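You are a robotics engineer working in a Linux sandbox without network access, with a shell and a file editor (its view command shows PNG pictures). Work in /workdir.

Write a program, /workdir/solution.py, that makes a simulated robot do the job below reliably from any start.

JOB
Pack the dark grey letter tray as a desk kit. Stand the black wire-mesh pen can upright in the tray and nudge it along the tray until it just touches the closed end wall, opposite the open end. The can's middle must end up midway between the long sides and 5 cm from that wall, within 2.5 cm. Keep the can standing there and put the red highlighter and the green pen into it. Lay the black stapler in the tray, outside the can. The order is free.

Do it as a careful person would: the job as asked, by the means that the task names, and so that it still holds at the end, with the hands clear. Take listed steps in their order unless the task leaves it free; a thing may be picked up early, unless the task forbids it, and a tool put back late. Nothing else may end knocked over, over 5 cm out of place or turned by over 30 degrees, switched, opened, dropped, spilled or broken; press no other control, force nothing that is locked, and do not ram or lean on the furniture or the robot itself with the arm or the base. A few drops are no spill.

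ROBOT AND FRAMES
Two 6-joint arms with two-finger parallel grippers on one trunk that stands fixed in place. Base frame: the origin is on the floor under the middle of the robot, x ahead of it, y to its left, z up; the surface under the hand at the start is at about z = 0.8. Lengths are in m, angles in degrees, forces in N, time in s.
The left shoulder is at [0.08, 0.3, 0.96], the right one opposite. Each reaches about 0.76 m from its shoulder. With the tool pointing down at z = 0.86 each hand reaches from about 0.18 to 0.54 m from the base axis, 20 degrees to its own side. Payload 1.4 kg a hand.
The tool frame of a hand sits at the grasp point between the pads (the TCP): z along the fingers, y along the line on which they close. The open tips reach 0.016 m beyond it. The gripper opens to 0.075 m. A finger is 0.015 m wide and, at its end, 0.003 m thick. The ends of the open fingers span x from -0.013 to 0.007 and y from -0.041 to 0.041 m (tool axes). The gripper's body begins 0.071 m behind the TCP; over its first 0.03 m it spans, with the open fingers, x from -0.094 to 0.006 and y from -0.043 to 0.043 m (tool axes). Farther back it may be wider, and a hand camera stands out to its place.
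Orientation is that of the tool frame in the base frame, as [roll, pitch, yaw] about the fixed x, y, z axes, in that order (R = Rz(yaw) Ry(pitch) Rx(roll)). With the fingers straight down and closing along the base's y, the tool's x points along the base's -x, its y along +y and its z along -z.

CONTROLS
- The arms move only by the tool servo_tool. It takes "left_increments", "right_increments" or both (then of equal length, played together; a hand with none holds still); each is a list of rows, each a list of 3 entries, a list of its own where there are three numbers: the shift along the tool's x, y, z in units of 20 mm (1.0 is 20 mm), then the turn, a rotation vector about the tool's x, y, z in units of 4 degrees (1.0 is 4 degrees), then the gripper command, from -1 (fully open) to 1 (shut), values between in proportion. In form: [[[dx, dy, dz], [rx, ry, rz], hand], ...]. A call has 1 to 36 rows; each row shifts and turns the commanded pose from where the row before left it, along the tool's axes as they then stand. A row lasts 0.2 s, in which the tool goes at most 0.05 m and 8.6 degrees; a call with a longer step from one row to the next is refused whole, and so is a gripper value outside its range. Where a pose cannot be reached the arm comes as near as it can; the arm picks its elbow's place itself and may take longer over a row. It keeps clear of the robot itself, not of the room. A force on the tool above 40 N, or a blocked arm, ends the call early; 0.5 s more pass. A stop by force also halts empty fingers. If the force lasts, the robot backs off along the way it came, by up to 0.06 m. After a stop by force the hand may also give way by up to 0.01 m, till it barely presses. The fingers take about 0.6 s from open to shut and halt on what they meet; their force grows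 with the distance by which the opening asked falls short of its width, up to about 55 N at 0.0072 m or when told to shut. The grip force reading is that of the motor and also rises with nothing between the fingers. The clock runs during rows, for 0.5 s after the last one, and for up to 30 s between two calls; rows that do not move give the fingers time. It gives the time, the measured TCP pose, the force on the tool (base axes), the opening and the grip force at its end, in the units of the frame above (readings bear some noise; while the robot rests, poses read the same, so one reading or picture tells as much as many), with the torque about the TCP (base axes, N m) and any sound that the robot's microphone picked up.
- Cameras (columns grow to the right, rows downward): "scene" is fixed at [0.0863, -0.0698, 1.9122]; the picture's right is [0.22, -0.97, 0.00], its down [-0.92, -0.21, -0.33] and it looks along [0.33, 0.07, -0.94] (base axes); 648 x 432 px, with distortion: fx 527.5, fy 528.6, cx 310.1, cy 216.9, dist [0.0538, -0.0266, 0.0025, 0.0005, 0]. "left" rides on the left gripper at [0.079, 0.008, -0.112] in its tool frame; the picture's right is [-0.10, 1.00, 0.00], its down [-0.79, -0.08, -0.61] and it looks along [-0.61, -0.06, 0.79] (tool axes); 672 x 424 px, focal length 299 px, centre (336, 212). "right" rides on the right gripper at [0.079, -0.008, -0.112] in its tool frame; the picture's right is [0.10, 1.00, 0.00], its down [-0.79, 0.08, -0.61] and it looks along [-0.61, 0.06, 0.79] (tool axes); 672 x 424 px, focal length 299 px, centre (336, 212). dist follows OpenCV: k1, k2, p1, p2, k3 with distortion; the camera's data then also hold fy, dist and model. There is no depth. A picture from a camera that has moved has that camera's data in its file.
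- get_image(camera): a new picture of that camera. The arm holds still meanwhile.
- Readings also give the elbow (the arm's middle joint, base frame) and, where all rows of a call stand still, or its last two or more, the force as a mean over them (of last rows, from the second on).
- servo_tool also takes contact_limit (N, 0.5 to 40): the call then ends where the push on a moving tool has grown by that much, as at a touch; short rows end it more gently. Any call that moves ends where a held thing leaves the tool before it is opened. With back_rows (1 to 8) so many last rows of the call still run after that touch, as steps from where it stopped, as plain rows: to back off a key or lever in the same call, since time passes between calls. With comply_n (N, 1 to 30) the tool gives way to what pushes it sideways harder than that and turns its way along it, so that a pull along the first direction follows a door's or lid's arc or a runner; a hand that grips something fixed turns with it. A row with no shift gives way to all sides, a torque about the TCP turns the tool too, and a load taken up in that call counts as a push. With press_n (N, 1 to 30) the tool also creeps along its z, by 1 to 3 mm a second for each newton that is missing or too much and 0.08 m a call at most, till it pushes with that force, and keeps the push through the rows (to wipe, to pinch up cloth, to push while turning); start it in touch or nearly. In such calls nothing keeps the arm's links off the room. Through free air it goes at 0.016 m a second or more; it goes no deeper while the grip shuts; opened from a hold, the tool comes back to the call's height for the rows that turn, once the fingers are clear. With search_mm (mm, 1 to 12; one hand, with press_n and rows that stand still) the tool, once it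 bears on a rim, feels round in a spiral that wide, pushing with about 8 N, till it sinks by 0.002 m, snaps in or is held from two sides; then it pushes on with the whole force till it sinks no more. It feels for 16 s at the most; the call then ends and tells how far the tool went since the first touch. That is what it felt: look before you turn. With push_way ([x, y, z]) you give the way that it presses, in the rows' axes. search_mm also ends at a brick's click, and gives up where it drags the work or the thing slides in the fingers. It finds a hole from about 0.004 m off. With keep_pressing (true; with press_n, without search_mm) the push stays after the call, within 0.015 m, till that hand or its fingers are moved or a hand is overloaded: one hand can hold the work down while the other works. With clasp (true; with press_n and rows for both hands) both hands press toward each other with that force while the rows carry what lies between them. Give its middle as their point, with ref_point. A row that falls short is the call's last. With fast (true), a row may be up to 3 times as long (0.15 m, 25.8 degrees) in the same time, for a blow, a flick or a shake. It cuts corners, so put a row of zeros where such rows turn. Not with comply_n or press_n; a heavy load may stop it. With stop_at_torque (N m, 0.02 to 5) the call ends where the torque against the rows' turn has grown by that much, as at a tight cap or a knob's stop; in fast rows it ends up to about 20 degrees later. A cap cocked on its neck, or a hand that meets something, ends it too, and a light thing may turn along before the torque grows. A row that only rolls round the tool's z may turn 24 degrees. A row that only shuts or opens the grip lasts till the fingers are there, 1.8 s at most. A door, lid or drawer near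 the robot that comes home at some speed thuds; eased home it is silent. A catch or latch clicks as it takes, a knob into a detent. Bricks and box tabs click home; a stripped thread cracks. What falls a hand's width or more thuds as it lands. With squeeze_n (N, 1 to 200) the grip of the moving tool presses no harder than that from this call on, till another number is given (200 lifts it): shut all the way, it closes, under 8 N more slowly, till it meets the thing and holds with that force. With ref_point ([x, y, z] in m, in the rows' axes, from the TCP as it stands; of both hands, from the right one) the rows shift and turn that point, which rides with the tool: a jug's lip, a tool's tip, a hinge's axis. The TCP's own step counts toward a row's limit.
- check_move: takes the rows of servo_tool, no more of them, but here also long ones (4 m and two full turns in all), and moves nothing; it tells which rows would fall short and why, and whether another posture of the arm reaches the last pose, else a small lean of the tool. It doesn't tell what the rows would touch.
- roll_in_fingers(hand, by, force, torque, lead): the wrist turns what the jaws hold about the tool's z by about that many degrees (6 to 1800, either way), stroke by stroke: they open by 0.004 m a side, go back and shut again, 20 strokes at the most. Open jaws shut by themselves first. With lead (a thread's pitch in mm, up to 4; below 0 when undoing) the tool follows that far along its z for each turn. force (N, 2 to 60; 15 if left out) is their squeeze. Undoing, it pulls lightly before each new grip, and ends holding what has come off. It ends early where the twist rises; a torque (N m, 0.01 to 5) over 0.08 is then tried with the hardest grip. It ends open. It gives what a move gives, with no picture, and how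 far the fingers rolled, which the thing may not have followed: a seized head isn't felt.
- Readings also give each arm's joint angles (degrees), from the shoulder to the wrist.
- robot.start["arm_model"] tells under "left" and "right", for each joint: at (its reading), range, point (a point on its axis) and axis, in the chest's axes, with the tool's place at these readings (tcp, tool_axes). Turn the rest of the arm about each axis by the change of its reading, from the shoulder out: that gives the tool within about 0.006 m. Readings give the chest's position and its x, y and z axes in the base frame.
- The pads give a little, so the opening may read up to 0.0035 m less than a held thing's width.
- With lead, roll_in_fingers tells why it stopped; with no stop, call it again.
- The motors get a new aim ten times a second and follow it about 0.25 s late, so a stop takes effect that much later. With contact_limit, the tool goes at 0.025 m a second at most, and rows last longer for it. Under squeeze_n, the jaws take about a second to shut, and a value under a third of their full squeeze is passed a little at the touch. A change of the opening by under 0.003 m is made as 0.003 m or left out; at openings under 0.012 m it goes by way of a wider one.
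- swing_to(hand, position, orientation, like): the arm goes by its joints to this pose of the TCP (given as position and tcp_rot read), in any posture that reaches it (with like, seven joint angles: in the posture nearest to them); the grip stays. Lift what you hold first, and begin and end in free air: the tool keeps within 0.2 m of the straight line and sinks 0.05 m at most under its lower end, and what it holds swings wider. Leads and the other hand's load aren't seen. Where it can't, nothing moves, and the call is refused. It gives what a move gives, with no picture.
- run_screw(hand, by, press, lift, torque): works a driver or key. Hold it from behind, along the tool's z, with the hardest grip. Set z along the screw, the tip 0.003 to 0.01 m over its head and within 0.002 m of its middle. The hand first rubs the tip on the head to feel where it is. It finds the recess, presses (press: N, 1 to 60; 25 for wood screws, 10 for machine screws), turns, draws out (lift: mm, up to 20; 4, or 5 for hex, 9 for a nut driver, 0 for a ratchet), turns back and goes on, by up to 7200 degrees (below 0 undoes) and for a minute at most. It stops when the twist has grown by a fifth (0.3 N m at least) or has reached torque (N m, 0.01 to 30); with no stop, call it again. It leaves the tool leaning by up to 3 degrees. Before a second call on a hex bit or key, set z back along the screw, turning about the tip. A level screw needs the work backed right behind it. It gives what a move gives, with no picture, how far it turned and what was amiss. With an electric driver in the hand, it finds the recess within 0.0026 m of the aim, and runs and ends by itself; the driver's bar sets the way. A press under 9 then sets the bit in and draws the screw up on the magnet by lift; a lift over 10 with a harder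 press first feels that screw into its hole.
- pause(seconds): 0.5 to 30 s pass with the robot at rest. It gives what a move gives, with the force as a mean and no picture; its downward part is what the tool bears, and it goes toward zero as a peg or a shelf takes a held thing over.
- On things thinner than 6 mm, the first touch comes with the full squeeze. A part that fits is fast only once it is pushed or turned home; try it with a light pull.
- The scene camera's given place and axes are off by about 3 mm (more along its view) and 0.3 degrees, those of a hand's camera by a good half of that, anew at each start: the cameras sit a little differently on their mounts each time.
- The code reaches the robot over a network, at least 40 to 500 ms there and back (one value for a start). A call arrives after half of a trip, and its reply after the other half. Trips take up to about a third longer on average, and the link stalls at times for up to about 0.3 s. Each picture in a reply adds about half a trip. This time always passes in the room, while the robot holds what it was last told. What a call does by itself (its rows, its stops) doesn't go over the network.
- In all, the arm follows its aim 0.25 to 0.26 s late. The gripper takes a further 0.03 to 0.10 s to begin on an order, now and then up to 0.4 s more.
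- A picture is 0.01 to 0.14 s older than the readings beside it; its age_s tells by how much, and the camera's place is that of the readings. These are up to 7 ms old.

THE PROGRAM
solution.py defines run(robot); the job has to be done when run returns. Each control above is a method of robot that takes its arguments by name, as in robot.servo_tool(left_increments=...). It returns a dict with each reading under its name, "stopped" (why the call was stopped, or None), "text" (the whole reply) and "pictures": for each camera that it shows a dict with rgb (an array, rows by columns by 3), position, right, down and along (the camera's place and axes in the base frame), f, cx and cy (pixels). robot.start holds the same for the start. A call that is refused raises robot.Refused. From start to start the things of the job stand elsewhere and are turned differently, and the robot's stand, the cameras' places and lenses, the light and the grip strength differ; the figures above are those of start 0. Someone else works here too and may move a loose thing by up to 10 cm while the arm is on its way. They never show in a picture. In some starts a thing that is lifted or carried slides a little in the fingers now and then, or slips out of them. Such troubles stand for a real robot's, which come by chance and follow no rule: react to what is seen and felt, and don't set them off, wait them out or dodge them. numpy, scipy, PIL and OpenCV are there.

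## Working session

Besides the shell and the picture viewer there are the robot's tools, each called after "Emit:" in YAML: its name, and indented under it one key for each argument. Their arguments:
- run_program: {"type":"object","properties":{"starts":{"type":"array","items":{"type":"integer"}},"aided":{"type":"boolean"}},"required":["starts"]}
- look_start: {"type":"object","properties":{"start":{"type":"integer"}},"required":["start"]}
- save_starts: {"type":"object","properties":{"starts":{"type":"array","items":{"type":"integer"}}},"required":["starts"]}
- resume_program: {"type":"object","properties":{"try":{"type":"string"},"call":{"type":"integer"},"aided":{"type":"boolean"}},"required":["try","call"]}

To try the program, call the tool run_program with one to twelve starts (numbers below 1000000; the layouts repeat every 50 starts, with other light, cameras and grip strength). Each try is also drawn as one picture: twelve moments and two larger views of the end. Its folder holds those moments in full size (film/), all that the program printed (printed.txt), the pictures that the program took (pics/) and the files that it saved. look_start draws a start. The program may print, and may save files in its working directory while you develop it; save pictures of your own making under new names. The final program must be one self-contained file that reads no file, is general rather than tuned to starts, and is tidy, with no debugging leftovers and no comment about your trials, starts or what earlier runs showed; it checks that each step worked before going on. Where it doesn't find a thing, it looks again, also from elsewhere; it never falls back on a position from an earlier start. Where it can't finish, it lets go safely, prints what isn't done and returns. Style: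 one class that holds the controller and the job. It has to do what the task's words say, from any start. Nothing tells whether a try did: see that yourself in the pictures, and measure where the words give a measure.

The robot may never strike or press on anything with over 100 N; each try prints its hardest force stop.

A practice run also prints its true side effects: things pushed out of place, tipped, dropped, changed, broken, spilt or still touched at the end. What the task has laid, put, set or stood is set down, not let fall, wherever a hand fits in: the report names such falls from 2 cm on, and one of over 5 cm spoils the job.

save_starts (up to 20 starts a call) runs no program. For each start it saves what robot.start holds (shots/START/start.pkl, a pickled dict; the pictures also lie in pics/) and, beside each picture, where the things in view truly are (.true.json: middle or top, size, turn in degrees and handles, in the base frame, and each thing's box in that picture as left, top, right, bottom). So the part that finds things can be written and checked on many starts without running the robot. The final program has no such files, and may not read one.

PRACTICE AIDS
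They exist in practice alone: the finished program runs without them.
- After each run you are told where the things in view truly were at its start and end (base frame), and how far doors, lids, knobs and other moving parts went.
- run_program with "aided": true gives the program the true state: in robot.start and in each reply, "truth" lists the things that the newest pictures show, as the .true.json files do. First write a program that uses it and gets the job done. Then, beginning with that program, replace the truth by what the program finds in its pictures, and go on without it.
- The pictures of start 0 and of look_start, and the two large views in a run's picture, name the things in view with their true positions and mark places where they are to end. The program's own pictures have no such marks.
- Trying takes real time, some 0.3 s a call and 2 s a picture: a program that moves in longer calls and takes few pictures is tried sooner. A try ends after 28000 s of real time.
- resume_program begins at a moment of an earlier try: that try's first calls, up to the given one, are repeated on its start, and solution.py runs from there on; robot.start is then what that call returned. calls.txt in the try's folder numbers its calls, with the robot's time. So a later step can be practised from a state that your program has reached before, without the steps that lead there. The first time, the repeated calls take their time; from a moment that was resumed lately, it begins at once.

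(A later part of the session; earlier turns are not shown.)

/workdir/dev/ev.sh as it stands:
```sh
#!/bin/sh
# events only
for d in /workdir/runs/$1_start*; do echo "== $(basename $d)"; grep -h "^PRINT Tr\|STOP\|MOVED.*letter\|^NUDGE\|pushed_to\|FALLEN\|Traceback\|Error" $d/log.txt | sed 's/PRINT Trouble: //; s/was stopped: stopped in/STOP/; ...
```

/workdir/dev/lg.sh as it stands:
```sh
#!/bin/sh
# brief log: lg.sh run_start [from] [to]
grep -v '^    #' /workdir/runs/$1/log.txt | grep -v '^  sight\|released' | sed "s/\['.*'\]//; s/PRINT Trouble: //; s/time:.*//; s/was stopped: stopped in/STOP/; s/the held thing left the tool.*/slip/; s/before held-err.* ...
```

```bash
cd /workdir && dev/ev.sh 028; dev/lg.sh 028_start113
```

```text
== 028_start106
NUDGE from [62 23 4] l 3.8 w51 a0; pushed_to 8.0;NUDGE from [78 7 4] l 3.2 w51 a0; pushed_to -9.0; tray #147 [-2 1 0] ; tray #173 [3 2 0] ;the right hand does not see the tray where it was; tray #177 [-12 -10 0] ;
   end [123 -1 4] true [124 3 4]
== 028_start113
NUDGE from [55 0 4] l 1.7 w59 a0; pushed_to -13.9; tray #72 [-5 0 0] ;NUDGE from [116 5 4] l 1.3 w58 a0; tray #95 [-5 1 0] ; pushed_to -6.2;NUDGE from [114 3 4] l 1.3 w60 a0; tray #119 [-9 0 0] ; pushed_to -7.1; tray #120 [-4 1 0] ;the can is no longer where it was;SURVEY #167 tra 0.71/1.0[-6 -0]+0 | can^ - | can^ 0.44/1.0[-2 7] FALLEN 34 | sta 0.74/1.0[-6 1]-0 | ;SURVEY #195 tra 0.70/1.0[-5 -0]+0 | can^ 0.54/0.9[-6 -0] FALLEN 90 | sta 0.74/1.0[-6 1]+0 | hig 0.64;NUDGE from [45 1 4] l 1.5 w57 a1; pushed_to -3.8;NUDGE from [117 7 4] l 1.0 w60 a0; pushed_to -2.9;
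   end [124 2 4] true [124 5 4]
== 028_start126
NUDGE from [60 1 4] r 1.1 w56 a0; tray #73 [2 -1 0] ; pushed_to 2.0;
   end [123 7 4] true [124 3 4]
SURVEY #5 tra 0.70/1.0[-6 0]+1 | can 0.40/1.0[-5 1] | sta 0.83/1.0[-8 2]-0 | hig 0.64/1.0[-5 -0]-0 | pen 0.68/1.0[-4 -0]-0 [] can in tray [110 246 0] true [108 249 0]
SURVEY #21 tra 0.70/1.0[-6 0]+1 | can 0.40/1.0[-5 1] | sta 0.83/1.0[-8 2]-0 | hig 0.64/1.0[-5 -0]-0 | pen 0.68/1.0[-4 -0]-0 [] can in tray [110 246 0] true [108 249 0]
PLAN can left 0.4 stand None
  landed -5
  MOVED #34 pen pot [569 -103 849] by [1 1 3] yaw -164.0 -164.0 tilt 4
  load #36 can 0.19/0.5 change [-8 2 5] [4. 3. 3.]   [1 -1 -7] tilt 5/14
  load #42 can 0.36/0.5 change [1 -1 -3] [-3.  1. -4.]   [4 -2 -4] tilt 2/8
  landed 1
  release can [643 137 859] yaw -150.0 tilt 9 foot 0.801
  MOVED #49 pen pot [643 137 859] by [2 2 -6] yaw -150.0 -126.0 tilt 0
SURVEY #56 tra 0.71/1.0[-6 0]+1 | can^ 0.60/1.0[6 -4] | sta 0.83/1.0[-8 2]-0 | hig 0.64/1.0[-5 -0]-0 | pen 0.68/1.0[-4 -0]-0  can in tray [55 0 4] true [67 -2 4]
NUDGE from [55 0 4] l 1.7 w59 a0
  push [-15.  57.  51.  21.  -6.   2.] [686 122 902]
  landed -2
  MOVED #70 pen pot [644 139 853] by [-38 -1 0] yaw -125.0 -114.0 tilt 0
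  MOVED #71 pen pot [606 138 853] by [-18 0 0] yaw -114.0 -113.0 tilt 0
  pushed_to -13.9
  MOVED #72 pen pot [588 138 853] by [-7 1 0] yaw -113.0 -111.0 tilt 0
  MOVED #72 letter tray [711 128 804] by [-5 0 0] yaw 82.0 82.0 tilt None
SURVEY #80 tra 0.70/1.0[-6 0]+1 | can^ 0.34/0.7[4 -2] | sta 0.83/1.0[-8 2]-0 | hig 0.64/1.0[-5 -0]-0 | pen 0.68/1.0[-4 -0]-0  can in tray [116 5 4] true [125 6 4]
NUDGE from [116 5 4] l 1.3 w58 a0
  push [-20.  51.  53.  40.  11.  -0.] [616 128 903]
  landed -2
  MOVED #95 pen pot [580 141 854] by [-5 3 0] yaw -109.0 -109.0 tilt 2
  MOVED #95 letter tray [706 128 804] by [-5 1 0] yaw 82.0 82.0 tilt None
  pushed_to -6.2
SURVEY #104 tra 0.70/1.0[-6 -0]+0 | can^ 0.53/0.8[5 -2] | sta 0.83/1.0[-8 2]-0 | hig 0.64/1.0[-5 0]-0 | pen 0.67/1.0[-4 -0]-0  can in tray [114 3 4] true [126 4 4]
NUDGE from [114 3 4] l 1.3 w60 a0
  push [-16.  51.  54.  41. -11.  12.] [608 124 903]
  landed -8
  MOVED #119 pen pot [574 145 854] by [-8 -1 -1] yaw -109.0 -109.0 tilt 0
  MOVED #119 letter tray [700 130 804] by [-9 0 0] yaw 82.0 82.0 tilt None
  pushed_to -7.1
  MOVED #120 pen pot [566 144 853] by [-4 0 0] yaw -109.0 -109.0 tilt 0
  MOVED #120 letter tray [691 130 804] by [-4 1 0] yaw 82.0 82.0 tilt None
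SURVEY #128 tra 0.71/1.0[-6 -0]+0 | can^ 0.48/0.9[2 1] | sta 0.83/1.0[-8 2]-0 | hig 0.64/1.0[-5 -0]-0 | pen 0.68/1.0[-4 -0]-0  can in tray [121 1 4] true [125 4 4]
PLAN stapler left 1.6 stand None
  landed 0
  load #142 stapler 0.64/1.0 change [0 -0 -0] [-0.  0. -0.]   [-4 3 -4] tilt 2/2
  MOVED #144 pen pot [562 144 853] by [33 7 7] yaw -109.0 -78.0 tilt 65
  MOVED #145 pen pot [595 151 860] by [3 4 -3] yaw -78.0 -69.0 tilt 70
  MOVED #146 pen pot [598 155 857] by [14 16 -13] yaw -69.0 -56.0 tilt 90
the can is no longer where it was
  MOVED #148 pen pot [612 171 844] by [-1 3 -1] yaw -56.0 -55.0 tilt 91
  landed 1
  release stapler [495 -81 816] yaw 141.0 tilt 0 foot 0.8
SURVEY #167 tra 0.71/1.0[-6 -0]+0 | can^ - | can^ 0.44/1.0[-2 7] FALLEN 34 | sta 0.74/1.0[-6 1]-0 | hig 0.64/1.0[-5 -0]-0 | pen 0.67/1.0[-4 -0]-0 [] can in tray [116 -7 44] true [80 -32 -14]
PLAN can flankleft 6.7 stand [366 226 840]
  MOVED #179 pen pot [611 174 843] by [5 1 0] yaw -55.0 -55.0 tilt 91
  landed -0
  load #181 can 0.33/1.0 change [-0 0 -0] [0. 0. 0.]   [1 2 -0] tilt 86/88
  landed -8
  release can [384 265 842] yaw 2.0 tilt 92 foot 0.784
  MOVED #187 pen pot [384 265 842] by [0 -1 -2] yaw 2.0 1.0 tilt 90
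  MOVED #188 pen pot [384 264 840] by [-2 0 0] yaw 1.0 1.0 tilt 90
SURVEY #195 tra 0.70/1.0[-5 -0]+0 | can^ 0.54/0.9[-6 -0] FALLEN 90 | sta 0.74/1.0[-6 1]+0 | hig 0.64/1.0[-5 -0]-0 | pen 0.67/1.0[-5 -0]-0 [] can in tray [314 -42 40] true [320 -89 -16]
PLAN can left 1.0 stand None
  landed -1
  load #210 can 0.18/0.5 change [-0 0 1] [ 2.  1. -1.]   [-5 -4 -3] tilt 91/89
  load #217 can 0.29/0.5 change [1 0 3] [ 1. -1.  1.]   [2 6 1] tilt 1/4
  landed 6
  release can [636 134 856] yaw -118.0 tilt 4 foot 0.803
  MOVED #224 pen pot [636 134 856] by [2 2 -3] yaw -118.0 -120.0 tilt 0
SURVEY #231 tra 0.71/1.0[-6 -0]+0 | can^ 0.52/1.0[0 -1] | sta 0.74/1.0[-6 1]-0 | hig 0.64/1.0[-5 -0]-0 | pen 0.67/1.0[-4 -0]-0  can in tray [45 1 4] true [48 2 4]
NUDGE from [45 1 4] l 1.5 w57 a1
  push [-13.  55.  55.  20. -15.   4.] [673 120 902]
  landed 2
  MOVED #244 pen pot [638 136 853] by [-2 0 0] yaw -120.0 -118.0 tilt 0
  MOVED #245 pen pot [636 136 853] by [-43 3 0] yaw -118.0 -110.0 tilt 0
  MOVED #246 pen pot [593 139 853] by [-22 0 0] yaw -110.0 -108.0 tilt 0
  pushed_to -3.8
SURVEY #254 tra 0.71/1.0[-6 -0]+0 | can^ 0.55/0.8[-5 -1] | sta 0.74/1.0[-6 1]-0 | hig 0.64/1.0[-5 -0]-0 | pen 0.67/1.0[-4 -0]-0  can in tray [117 7 4] true [115 8 4]
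NUDGE from [117 7 4] l 1.0 w60 a0
  push [-27.  51.  58.  39.  26.  11.] [595 122 896]
  landed 0
  MOVED #268 pen pot [571 139 853] by [-3 1 0] yaw -108.0 -106.0 tilt 0
  MOVED #269 pen pot [568 140 853] by [-5 4 0] yaw -106.0 -103.0 tilt 0
  pushed_to -2.9
SURVEY #277 tra 0.70/1.0[-6 -0]+0 | can^ 0.43/0.8[-5 -2] | sta 0.74/1.0[-6 1]+0 | hig 0.64/1.0[-5 -0]-0 | pen 0.67/1.0[-4 -0]-0  can in tray [125 5 4] true [125 4 4]
PLAN stapler left 0.9 stand None
  landed 3
  MOVED #290 stapler [495 -81 816] by [-1 -2 0] yaw 141.0 140.0 tilt 1
  load #291 stapler 0.73/0.1 change [0 -0 -0] [-0.  0. -0.]   [-1 -1 -1] tilt 3/3
  load #296 stapler 0.67/1.0 change [0 -0 -0] [-0.  0. -0.]   [6 -0 3] tilt 3/4
  landed -2
  release stapler [702 153 820] yaw 155.0 tilt 0 foot 0.804
SURVEY #310 tra 0.70/1.0[-6 -0]+0 | can^ 0.42/0.8[-4 -2] | sta^ 0.57/1.0[6 -2]-178 | hig 0.64/1.0[-5 -0]-0 | pen 0.67/1.0[-5 -0]-0  can in tray [123 6 4] true [124 4 4]
PLAN highlighter right 1.6 stand None
  landed 2
  MOVED #323 highlighter [330 -178 808] by [-3 -4 1] yaw -25.0 -26.0 tilt 1
  load #324 highlighter 0.78/0.9 change [-0 0 -0] [0. 0. 0.]   [-3 -0 2] slope 0/4
  load #329 highlighter 0.66/0.4 change [-0 0 -0] [0. 0. 0.]   [-8 -5 8] slope 86/68
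  landed 0
  release highlighter [573 156 869] yaw -110.0 tilt 95 foot 0.807
  MOVED #336 highlighter [573 156 869] by [3 -4 0] yaw -110.0 -83.0 tilt 94
  MOVED #337 highlighter [576 152 869] by [-20 -14 -4] yaw -83.0 -130.0 tilt 117
SURVEY #344 tra 0.71/1.0[-6 -0]+0 | can^ 0.39/0.8[-3 -1] | sta^ 0.53/0.9[2 1]-175 | hig - | hig^ in can | pen 0.67/1.0[-4 -0]-0  can in tray [122 5 4] true [124 5 4]
PLAN pen left 0.3 stand None
  landed 4
  MOVED #358 pen [356 39 805] by [5 -8 0] yaw -152.0 -153.0 tilt 1
  load #359 pen 0.60/0.7 change [0 0 0] [0. 0. 0.]   [-4 1 2] slope 1/2
  load #365 pen 0.78/1.0 change [0 0 0] [0. 0. 0.]   [-6 4 1] slope 88/73
  MOVED #368 highlighter [556 138 865] by [-4 1 1] yaw -130.0 -120.0 tilt 114
  MOVED #370 highlighter [551 139 866] by [-2 5 -2] yaw -120.0 -108.0 tilt 117
  landed 1
  release pen [569 147 879] yaw 124.0 tilt 91 foot 0.808
  MOVED #372 pen [569 147 879] by [-10 4 -12] yaw 124.0 152.0 tilt 120
SURVEY #379 tra 0.69/1.0[-6 -0]+0 | can^ 0.36/0.9[-3 1] | sta^ 0.74/0.3[4 2]+1 | hig - | hig^ in can | pen - | pen^ in can  can in tray [124 2 4] true [124 5 4]
PRINT The desk kit is packed.
```

View /workdir/runs/028_start113/film.png

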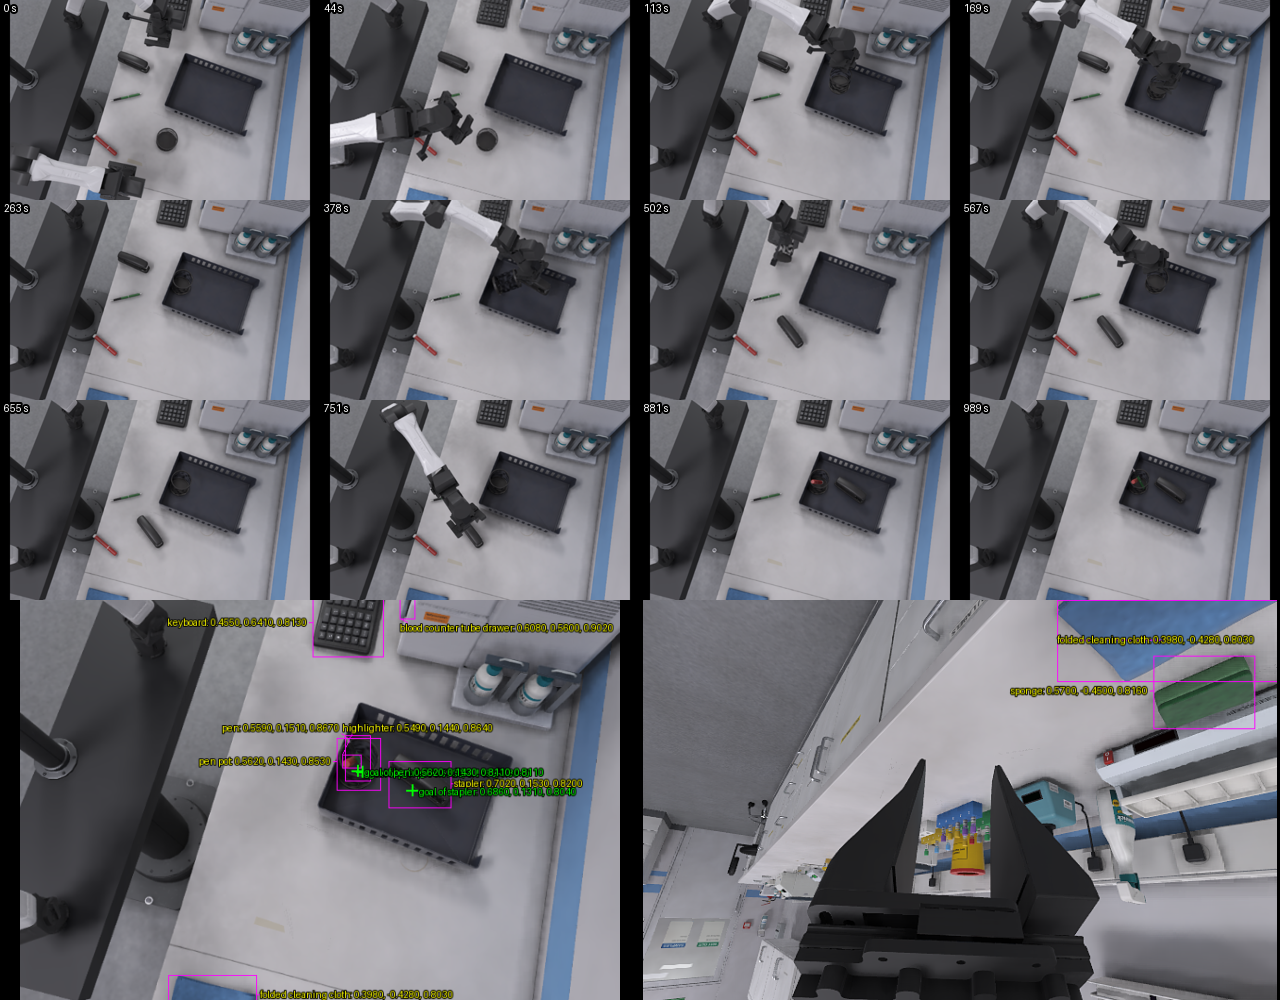

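```bash
cd /workdir && awk '/SURVEY #21/,/SURVEY #167/' runs/028_start113/log.txt | grep -v "^    #.*\(park\|jaws\)" | cut -c1-230 | sed -n 1,150p
```

```text
SURVEY #21 tra 0.70/1.0[-6 0]+1 | can 0.40/1.0[-5 1] | sta 0.83/1.0[-8 2]-0 | hig 0.64/1.0[-5 -0]-0 | pen 0.68/1.0[-4 -0]-0 [] can in tray [110 246 0] true [108 249 0]
PLAN can left 0.4 stand None
    #24 t86 l travel<travel<show<approach<pick n34 at [545 26 1004] e[1 -1 -1] a0.1 F[-1 2 -0] w0.0521  
  sight #25 l show<approach<pick<work [-35  43  50  48  22   7] off [-1.5 -1.2  1.  -1.2  3.4 -2.3] jump [1 1 -4] tra 0.73/0.6[-8 0]+0 *can 0.61/1.0[-3 1]
    #26 t89 l travel<travel<approach<pick n8 at [572 -64 973] e[-2 -0 -1] a0.6 F[-11 10 -4] w0.0521  
    #28 t92 l descend<pick<work n5 at [579 -67 939] e[-1 0 0] a0.3 F[2 -2 1] w0.0521  
  sight #29 l descend<pick<work [-36  61  33  42   6  -8] off [-1.5 -1.3  1.6 -1.1  3.3 -1.8] jump [-2 1 -3] tra 0.52/0.4[-8 0]+0 *can 0.59/0.8[-1 -1]
    #30 t95 l descend<pick<work n5 at [583 -70 908] e[1 -0 -6] a0.3 F[2 -1 1] w0.0521  
  sight #31 l descend<pick<work [-35  64  32  40   6  -8] off [-1.6 -1.4  1.8 -1.1  3.4 -1.6] jump [-0 0 -1] tra 0.43/0.4[-8 1]+0 *can 0.57/0.7[-0 -2]
    #32 t98 l land<land<descend<pick n3 at [586 -71 904] e[1 0 8] a0.8 F[-6 4 -0] w0.0521  
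    #33 t100 l land<land<descend<pick n6 at [583 -71 880] e[-1 1 -5] a0.4 F[-0 1 1] w0.0521  
  landed -5
  MOVED #34 pen pot [569 -103 849] by [1 1 3] yaw -164.0 -164.0 tilt 4
    #35 t105 l withdraw<pick<work n9 at [569 -60 962] e[-2 2 -7] a2.1 F[6 -4 -0] w0.0070 held-err [-3 -1 -8] tilt 8/14 
  load #36 can 0.19/0.5 change [-8 2 5] [4. 3. 3.] before held-err [-3 -1 -9] tilt 8/14 after held-err [1 -1 -7] tilt 5/14
    #38 t110 l travel<travel<show<approach<put n16 at [651 147 973] e[-2 1 2] a0.3 F[-4 0 -2] w0.0067 held-err [4 -0 -9] tilt 1/10 
  sight #39 l show<approach<put<put<work [-14  48  49  36   0  -1] off [-1.6 -1.5  1.5 -1.5  3.5 -2.5] jump [2 -1 4] *tra 0.85/0.3[-8 1]+0
    #40 t113 l travel<travel<approach<put<put n3 at [647 174 970] e[-2 2 -7] a0.9 F[-11 2 -5] w0.0067 held-err [5 -2 -4] tilt 1/8 
  load #42 can 0.36/0.5 change [1 -1 -3] [-3.  1. -4.] before held-err [5 -2 -6] tilt 1/8 after held-err [4 -2 -4] tilt 2/8
    #43 t116 l descend<put<put n4 at [652 170 950] e[3 -1 9] a0.9 F[4 -1 -1] w0.0067 held-err [5 -5 -3] tilt 0/9 
  sight #44 l descend<put<put<work [-11  46  58  29  -2   2] off [-1.3 -1.5  1.5 -1.6  3.7 -2.8] jump [1 2 1] *tra 0.83/0.3[-8 0]+0
    #45 t119 l descend<put<put n7 at [648 171 909] e[-1 0 -7] a0.5 F[-0 0 -0] w0.0067 held-err [5 -3 -2] tilt 1/8 
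  sight #46 l descend<put<put<work [-11  47  65  23  -2   2] off [-1.3 -1.5  1.5 -1.9  3.7 -2.8] jump [1 0 -0] *tra 0.81/0.4[-9 1]+0
    #47 t121 l land<land<descend<put n3 at [649 170 899] e[0 -1 0] a0.4 F[-2 0 -0] w0.0067 held-err [7 -2 -3] tilt 1/8 
    #48 t123 l land<land<descend<put n5 at [652 171 888] e[3 -1 7] a1.1 F[-1 0 2] w0.0067 held-err [7 -2 -3] tilt 0/9 
  landed 1
  release can [643 137 859] yaw -150.0 tilt 9 foot 0.801
  MOVED #49 pen pot [643 137 859] by [2 2 -6] yaw -150.0 -126.0 tilt 0
    #50 t127 l withdraw<release<release<put n9 at [651 172 973] e[2 0 3] a1.2 F[-5 2 -2] w0.0358  
  released can [645 139 853] yaw -126.0 tilt 0 foot 0.804
    #54 t144 l travel<travel<check<find<survey n25 at [554 146 981] e[0 0 -2] a0.2 F[3 -1 1] w0.0358  
  sight #55 l check<find<survey<survey<work [-14  32  70  42 -10  -2] off [-1.3 -1.5  1.4 -2.   3.6 -3.1] jump [1 -0 1] *tra 0.87/0.7[-6 0]+0
SURVEY #56 tra 0.71/1.0[-6 0]+1 | can^ 0.60/1.0[6 -4] | sta 0.83/1.0[-8 2]-0 | hig 0.64/1.0[-5 -0]-0 | pen 0.68/1.0[-4 -0]-0 ['can'] can in tray [55 0 4] true [67 -2 4]
NUDGE from [55 0 4] l 1.7 w59 a0
  push [-15.  57.  51.  21.  -6.   2.] [686 122 902]
    #59 t165 l travel<travel<show<approach<push n32 at [632 167 962] e[-1 -2 -2] a0.2 F[1 -1 0] w0.0598  
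  sight #60 l show<approach<push_can<push_can< [-12  54  36  54  -4   9] off [-1.2 -0.8  1.1 -2.2  3.  -3.5] jump [1 -2 -4] tra 0.79/0.6[-6 -0]+0 *can 0.63/0.8[5 -3]
    #61 t169 l travel<travel<approach<push_can< n6 at [695 123 952] e[-1 1 -6] a0.9 F[-9 2 -1] w0.0598  
    #63 t171 l descend<push_can<push_can<nudge n3 at [699 120 943] e[0 -1 7] a0.3 F[-10 3 -1] w0.0598  
  sight #64 l descend<push_can<push_can<nudge< [-13  62  33  34  -9   6] off [-0.9 -0.8  1.4 -2.6  3.2 -3.4] jump [2 4 -2] tra 0.65/0.4[-6 -1]+0 *can 0.80/0.4[5 -3]
    #65 t174 l descend<push_can<push_can<nudge n5 at [701 120 915] e[1 -0 -6] a0.2 F[-6 1 -2] w0.0598  
  sight #66 l descend<push_can<push_can<nudge< [-13  63  36  31  -9   6] off [-0.9 -0.8  1.4 -2.7  3.4 -3.2] jump [0 1 -0] tra 0.57/0.3[-6 -2]+0 *can 0.75/0.7[5 -2]
    #67 t176 l land<land<descend<push_can n2 at [701 122 913] e[0 0 4] a0.5 F[8 -1 3] w0.0598  
    #68 t178 l land<land<descend<push_can n4 at [701 120 900] e[0 -1 -2] a0.5 F[-2 1 2] w0.0598  
  landed -2
    #69 t180 l push_can<push_can<nudge<work n6 at [685 123 907] e[2 -0 5] a0.8 F[15 -3 -0] w0.0598  
  MOVED #70 pen pot [644 139 853] by [-38 -1 0] yaw -125.0 -114.0 tilt 0
    #70 t183 l push_can<push_can<nudge<work n14 at [638 129 909] e[3 1 7] a1.7 F[7 -1 2] w0.0598  
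  MOVED #71 pen pot [606 138 853] by [-18 0 0] yaw -114.0 -113.0 tilt 0
    #71 t187 l push_can<push_can<nudge<work n13 at [617 130 909] e[6 -1 8] a1.9 F[2 0 0] w0.0598  
  pushed_to -13.9
  MOVED #72 pen pot [588 138 853] by [-7 1 0] yaw -113.0 -111.0 tilt 0
  MOVED #72 letter tray [711 128 804] by [-5 0 0] yaw 82.0 82.0 tilt None
    #72 t189 l push_can<push_can<nudge<work n6 at [608 132 911] e[8 -0 10] a1.9 F[7 -0 1] w0.0598  
    #73 t190 l withdraw<push_can<push_can<nudge n2 at [614 130 907] e[2 -1 5] a0.6 F[-8 2 2] w0.0598  
    #74 t192 l withdraw<push_can<push_can<nudge n6 at [609 132 950] e[-5 2 -13] a2.2 F[-2 1 -3] w0.0598  
    #78 t210 l travel<travel<check<find<survey n32 at [562 188 1005] e[-1 -2 0] a0.4 F[-1 1 1] w0.0598  
  sight #79 l check<find<survey<survey<work [-23  32  68  47  22  48] off [-1.1 -1.4  1.6 -2.4  2.8 -3.2] jump [-2 -3 3] *tra 0.55/0.8[-5 0]+1
SURVEY #80 tra 0.70/1.0[-6 0]+1 | can^ 0.34/0.7[4 -2] | sta 0.83/1.0[-8 2]-0 | hig 0.64/1.0[-5 -0]-0 | pen 0.68/1.0[-4 -0]-0 ['can'] can in tray [116 5 4] true [125 6 4]
NUDGE from [116 5 4] l 1.3 w58 a0
  push [-20.  51.  53.  40.  11.  -0.] [616 128 903]
    #83 t233 l travel<travel<show<approach<push n28 at [599 175 977] e[-1 -2 -1] a0.3 F[-13 4 -5] w0.0598  
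  sight #84 l show<approach<push_can<push_can< [-16  52  35  63   8  11] off [-1.  -1.4  2.  -2.6  3.  -3.4] jump [0 2 -2] tra 0.81/0.5[-5 0]+1 *can 0.47/0.8[5 -2]
    #85 t236 l travel<travel<approach<push_can< n4 at [627 119 963] e[0 -1 5] a0.5 F[2 -0 3] w0.0598  
    #87 t238 l descend<push_can<push_can<nudge n4 at [628 121 930] e[-2 1 -6] a0.8 F[0 0 0] w0.0598  
  sight #88 l descend<push_can<push_can<nudge< [-20  59  34  53   8   3] off [-1.1 -1.2  2.1 -3.   3.1 -3.5] jump [1 -1 -2] tra 0.70/0.5[-6 1]+1 *can 0.78/0.5[5 -2]
    #89 t241 l descend<push_can<push_can<nudge n3 at [631 120 917] e[0 -0 -5] a0.2 F[-8 2 -2] w0.0598  
  sight #90 l descend<push_can<push_can<nudge< [-19  60  35  51   7   4] off [-1.2 -1.2  2.1 -3.1  3.3 -3.5] jump [0 -1 -0] tra 0.71/0.5[-6 1]+1 *can 0.74/0.6[4 -2]
    #91 t243 l land<land<descend<push_can n2 at [630 119 916] e[-1 -1 5] a0.5 F[10 -5 1] w0.0598  
    #92 t245 l land<land<descend<push_can n4 at [632 121 901] e[1 1 -2] a0.2 F[-0 -1 1] w0.0598  
  landed -2
    #93 t246 l push_can<push_can<nudge<work n3 at [626 124 906] e[0 1 2] a0.1 F[16 -6 1] w0.0598  
    #94 t248 l push_can<push_can<nudge<work n5 at [615 128 906] e[4 -3 2] a1.1 F[8 -4 0] w0.0598  
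  MOVED #95 pen pot [580 141 854] by [-5 3 0] yaw -109.0 -109.0 tilt 2
  MOVED #95 letter tray [706 128 804] by [-5 1 0] yaw 82.0 82.0 tilt None
    #95 t251 l push_can<push_can<nudge<work n7 at [607 134 910] e[3 -2 6] a1.3 F[10 -4 2] w0.0569  
  pushed_to -6.2
    #96 t252 l push_can<push_can<nudge<work n3 at [605 134 910] e[4 -3 7] a1.7 F[7 -4 2] w0.0569  
    #97 t253 l withdraw<push_can<push_can<nudge n2 at [610 131 906] e[-1 -0 3] a0.3 F[-10 3 -2] w0.0569  
    #98 t255 l withdraw<push_can<push_can<nudge n6 at [605 132 953] e[-5 2 -8] a1.5 F[-11 5 -4] w0.0569  
    #102 t272 l travel<travel<check<find<survey n25 at [541 150 972] e[-2 0 -1] a0.4 F[-6 2 -2] w0.0569  
  sight #103 l check<find<survey<survey<work [-14  33  66  50  -6  -4] off [-1.1 -1.3  1.4 -2.4  3.2 -3.4] jump [-0 1 4] *tra 0.82/0.6[-7 -0]+0
SURVEY #104 tra 0.70/1.0[-6 -0]+0 | can^ 0.53/0.8[5 -2] | sta 0.83/1.0[-8 2]-0 | hig 0.64/1.0[-5 0]-0 | pen 0.67/1.0[-4 -0]-0 ['can'] can in tray [114 3 4] true [126 4 4]
NUDGE from [114 3 4] l 1.3 w60 a0
  push [-16.  51.  54.  41. -11.  12.] [608 124 903]
    #107 t293 l travel<travel<show<approach<push n29 at [602 169 958] e[-3 0 -1] a0.7 F[-14 2 -4] w0.0598  
  sight #108 l show<approach<push_can<push_can< [-12  54  34  64 -10  24] off [-0.8 -0.9  1.5 -2.6  2.8 -3.6] jump [1 1 -3] tra 0.63/0.6[-7 -1]+0 *can 0.50/0.8[5 -2]
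    #109 t296 l travel<travel<approach<push_can< n4 at [619 120 963] e[0 0 5] a0.9 F[-5 2 -2] w0.0598  
    #111 t298 l descend<push_can<push_can<nudge n4 at [624 118 934] e[2 -2 -2] a0.4 F[-5 2 -0] w0.0598  
  sight #112 l descend<push_can<push_can<nudge< [-15  59  32  56 -14  16] off [-0.7 -1.   1.8 -3.1  2.8 -3.7] jump [1 1 -0] tra 0.77/0.6[-6 -1]+0 *can 0.74/0.5[6 -2]
    #113 t301 l descend<push_can<push_can<nudge n3 at [621 120 920] e[-3 1 -1] a0.3 F[8 -2 2] w0.0598  
  sight #114 l descend<push_can<push_can<nudge< [-15  56  40  51 -14  16] off [-0.8 -1.   1.8 -3.3  2.9 -3.8] jump [1 -1 -0] tra 0.75/0.5[-6 -1]+0 *can 0.75/0.6[5 -2]
    #115 t303 l land<land<descend<push_can n3 at [624 119 914] e[0 -0 4] a0.3 F[-2 1 1] w0.0598  
    #116 t305 l land<land<descend<push_can n4 at [624 119 895] e[0 0 -8] a0.6 F[8 -2 2] w0.0598  
  landed -8
    #117 t306 l push_can<push_can<nudge<work n4 at [617 120 908] e[-0 -1 5] a0.5 F[-6 1 -2] w0.0598  
    #118 t308 l push_can<push_can<nudge<work n6 at [608 125 908] e[6 -1 5] a1.3 F[10 -2 1] w0.0598  
  MOVED #119 pen pot [574 145 854] by [-8 -1 -1] yaw -109.0 -109.0 tilt 0
  MOVED #119 letter tray [700 130 804] by [-9 0 0] yaw 82.0 82.0 tilt None
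    #119 t311 l push_can<push_can<nudge<work n8 at [599 127 907] e[5 -1 4] a1.6 F[8 -2 1] w0.0598  
  pushed_to -7.1
  MOVED #120 pen pot [566 144 853] by [-4 0 0] yaw -109.0 -109.0 tilt 0
  MOVED #120 letter tray [691 130 804] by [-4 1 0] yaw 82.0 82.0 tilt None
    #120 t312 l push_can<push_can<nudge<work n3 at [595 128 907] e[4 -1 4] a1.6 F[10 -2 2] w0.0598  
    #121 t314 l withdraw<push_can<push_can<nudge n2 at [598 125 900] e[-3 -0 -3] a0.7 F[-13 4 -2] w0.0598  
    #122 t316 l withdraw<push_can<push_can<nudge n6 at [595 126 951] e[-3 2 -4] a0.8 F[-7 2 -2] w0.0598  
    #126 t333 l travel<travel<check<find<survey n29 at [556 130 1032] e[-2 -2 -2] a0.2 F[-4 1 -2] w0.0598  
  sight #127 l check<find<survey<survey<work [-13  26  70  50  -2 -81] off [-1.1 -2.7  3.1 -2.4  2.8 -3.4] jump [-10 -1 4] *tra 0.67/0.6[-2 -1]+0
SURVEY #128 tra 0.71/1.0[-6 -0]+0 | can^ 0.48/0.9[2 1] | sta 0.83/1.0[-8 2]-0 | hig 0.64/1.0[-5 -0]-0 | pen 0.68/1.0[-4 -0]-0 ['can', 'nudge'] can in tray [121 1 4] true [125 4 4]
PLAN stapler left 1.6 stand None
    #131 t351 l travel<travel<show<approach<pick n16 at [308 234 945] e[-0 -1 4] a0.5 F[1 1 2] w0.0698  
  sight #132 l show<approach<pick<work [-20 -19 130  41  10  -8] off [-1.5 -4.2  2.7 -1.5  3.1 -3.4] jump [-2 -0 7] tra 0.67/0.5[-2 -1]+0 can 0.67/0.4[1 0] *sta 0.57/0.7[-6 1]-1 pen 0.62/1.0[-3 1]-1
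    #133 t354 l travel<travel<approach<pick n5 at [332 201 930] e[-1 -1 -2] a0.3 F[4 0 2] w0.0698  
    #135 t357 l descend<pick<work n5 at [332 202 897] e[-1 1 0] a0.4 F[-0 -1 2] w0.0698  
  sight #136 l descend<pick<work [-21 -16 146  10   3  -4] off [-1.6 -4.4  3.4 -2.   3.3 -3.5] jump [-1 0 -2] tra 0.63/0.4[-2 -1]+0 can 0.45/0.7[2 1] *sta 0.35/0.8[-5 1]-0 pen 0.67/1.0[-3 1]-2
    #137 t360 l descend<pick<work n5 at [332 202 871] e[-1 0 -1] a0.2 F[1 -1 4] w0.0698  
  sight #138 l descend<pick<work [-21 -12 150   1   4  -4] off [-1.5 -4.2  3.4 -2.1  3.4 -3.6] jump [0 1 -1] tra 0.49/0.3[-2 -1]+0 can 0.24/0.7[2 1] *sta 0.37/0.8[-6 1]+0 pen 0.64/1.0[-3 1]-3
    #139 t364 l land<land<descend<pick n4 at [332 201 854] e[-1 -0 -0] a0.3 F[1 1 2] w0.0698  
    #140 t365 l land<land<descend<pick n4 at [333 201 843] e[1 -0 0] a0.3 F[0 0 3] w0.0698  
  landed 0
    #142 t370 l withdraw<pick<work n9 at [327 205 925] e[-6 3 -8] a2.3 F[-1 -0 -4] w0.0353 held-err [-4 3 -4] tilt 2/2 
  load #142 stapler 0.64/1.0 change [0 -0 -0] [-0.  0. -0.] before held-err [-4 3 -4] tilt 2/2 after held-err [-4 3 -4] tilt 2/2
  MOVED #144 pen pot [562 144 853] by [33 7 7] yaw -109.0 -78.0 tilt 65
    #144 t378 l travel<travel<show<approach<put n25 at [687 164 934] e[-6 5 -17] a2.7 F[2 -1 -1] w0.0353 held-err [4 -5 23] tilt 3/1 
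  MOVED #145 pen pot [595 151 860] by [3 4 -3] yaw -78.0 -69.0 tilt 70
  sight #145 l show<approach<put<put<work [-10  63  34  39  -8   8] off [-1.4 -2.7  4.1 -2.9  3.7 -3.4] jump [1 2 -19] *tra 0.85/0.4[-2 -1]+0 can 0.08/0.2[-34 -10]
  MOVED #146 pen pot [598 155 857] by [14 16 -13] yaw -69.0 -56.0 tilt 90
    #146 t384 l travel<travel<approach<put<put n18 at [693 162 936] e[-3 -1 -3] a0.6 F[-8 0 -3] w0.0353 held-err [3 -3 3] tilt 5/5 
PRINT Trouble: the can is no longer where it was
  MOVED #148 pen pot [612 171 844] by [-1 3 -1] yaw -56.0 -55.0 tilt 91
    #148 t386 l withdraw<rise<set_aside<recover n4 at [679 165 948] e[-10 2 -19] a3.5 F[18 -2 1] w0.0353 held-err [2 -4 3] tilt 4/3 
    #150 t397 l travel<travel<set_down<set_aside n33 at [476 -67 925] e[-5 2 -8] a1.5 F[-5 3 -3] w0.0353 held-err [-3 4 0] tilt 2/3 
    #151 t399 l descend<set_down<set_aside<recov n4 at [483 -70 894] e[1 -1 -2] a0.2 F[6 -5 -1] w0.0353 held-err [-2 6 1] tilt 0/1 
    #152 t400 l descend<set_down<set_aside<recov n5 at [482 -67 874] e[1 1 2] a0.3 F[0 0 0] w0.0353 held-err [-3 5 1] tilt 0/1 
    #153 t402 l land<land<descend<set_down n4 at [480 -68 852] e[-2 0 -2] a0.3 F[-0 1 -1] w0.0353 held-err [-4 4 1] tilt 0/1 
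    #154 t404 l land<land<descend<set_down n5 at [483 -69 843] e[1 -1 9] a0.7 F[-0 1 3] w0.0353 held-err [-3 5 1] tilt 1/0 
  landed 1
  release stapler [495 -81 816] yaw 141.0 tilt 0 foot 0.8
    #156 t408 l withdraw<release<release<set_dow n9 at [488 -73 940] e[6 -5 15] a3.1 F[-0 0 -2] w0.0583  
  released stapler [495 -81 816] yaw 141.0 tilt 0 foot 0.8
    #160 t425 l travel<travel<check<find<survey n26 at [552 206 969] e[-0 -1 -1] a0.3 F[-9 3 -2] w0.0583  
  sight #161 l check<find<survey<survey<work [-15  34  68  46  12   9] off [-1.9 -3.7  4.8 -3.3  4.3 -3.5] jump [-2 -2 6] *tra 0.71/0.5[-3 -1]+0
    #165 t446 r travel<travel<check<find<survey n44 at [529 1 1063] e[2 0 3] a0.7 F[1 -0 -2] w0.0749  
  sight #166 r check<find<survey<survey<work [ 35  34  54  46  -1 -40] off [ 2.4 -1.3  1.7 -1.  -3.8 -0.9] jump [-1 -1 1] *tra 0.77/0.6[-3 -0]+0
SURVEY #167 tra 0.71/1.0[-6 -0]+0 | can^ - | can^ 0.44/1.0[-2 7] FALLEN 34 | sta 0.74/1.0[-6 1]-0 | hig 0.64/1.0[-5 -0]-0 | pen 0.67/1.0[-4 -0]-0 [] can in tray [116 -7 44] true [80 -32 -14]
```

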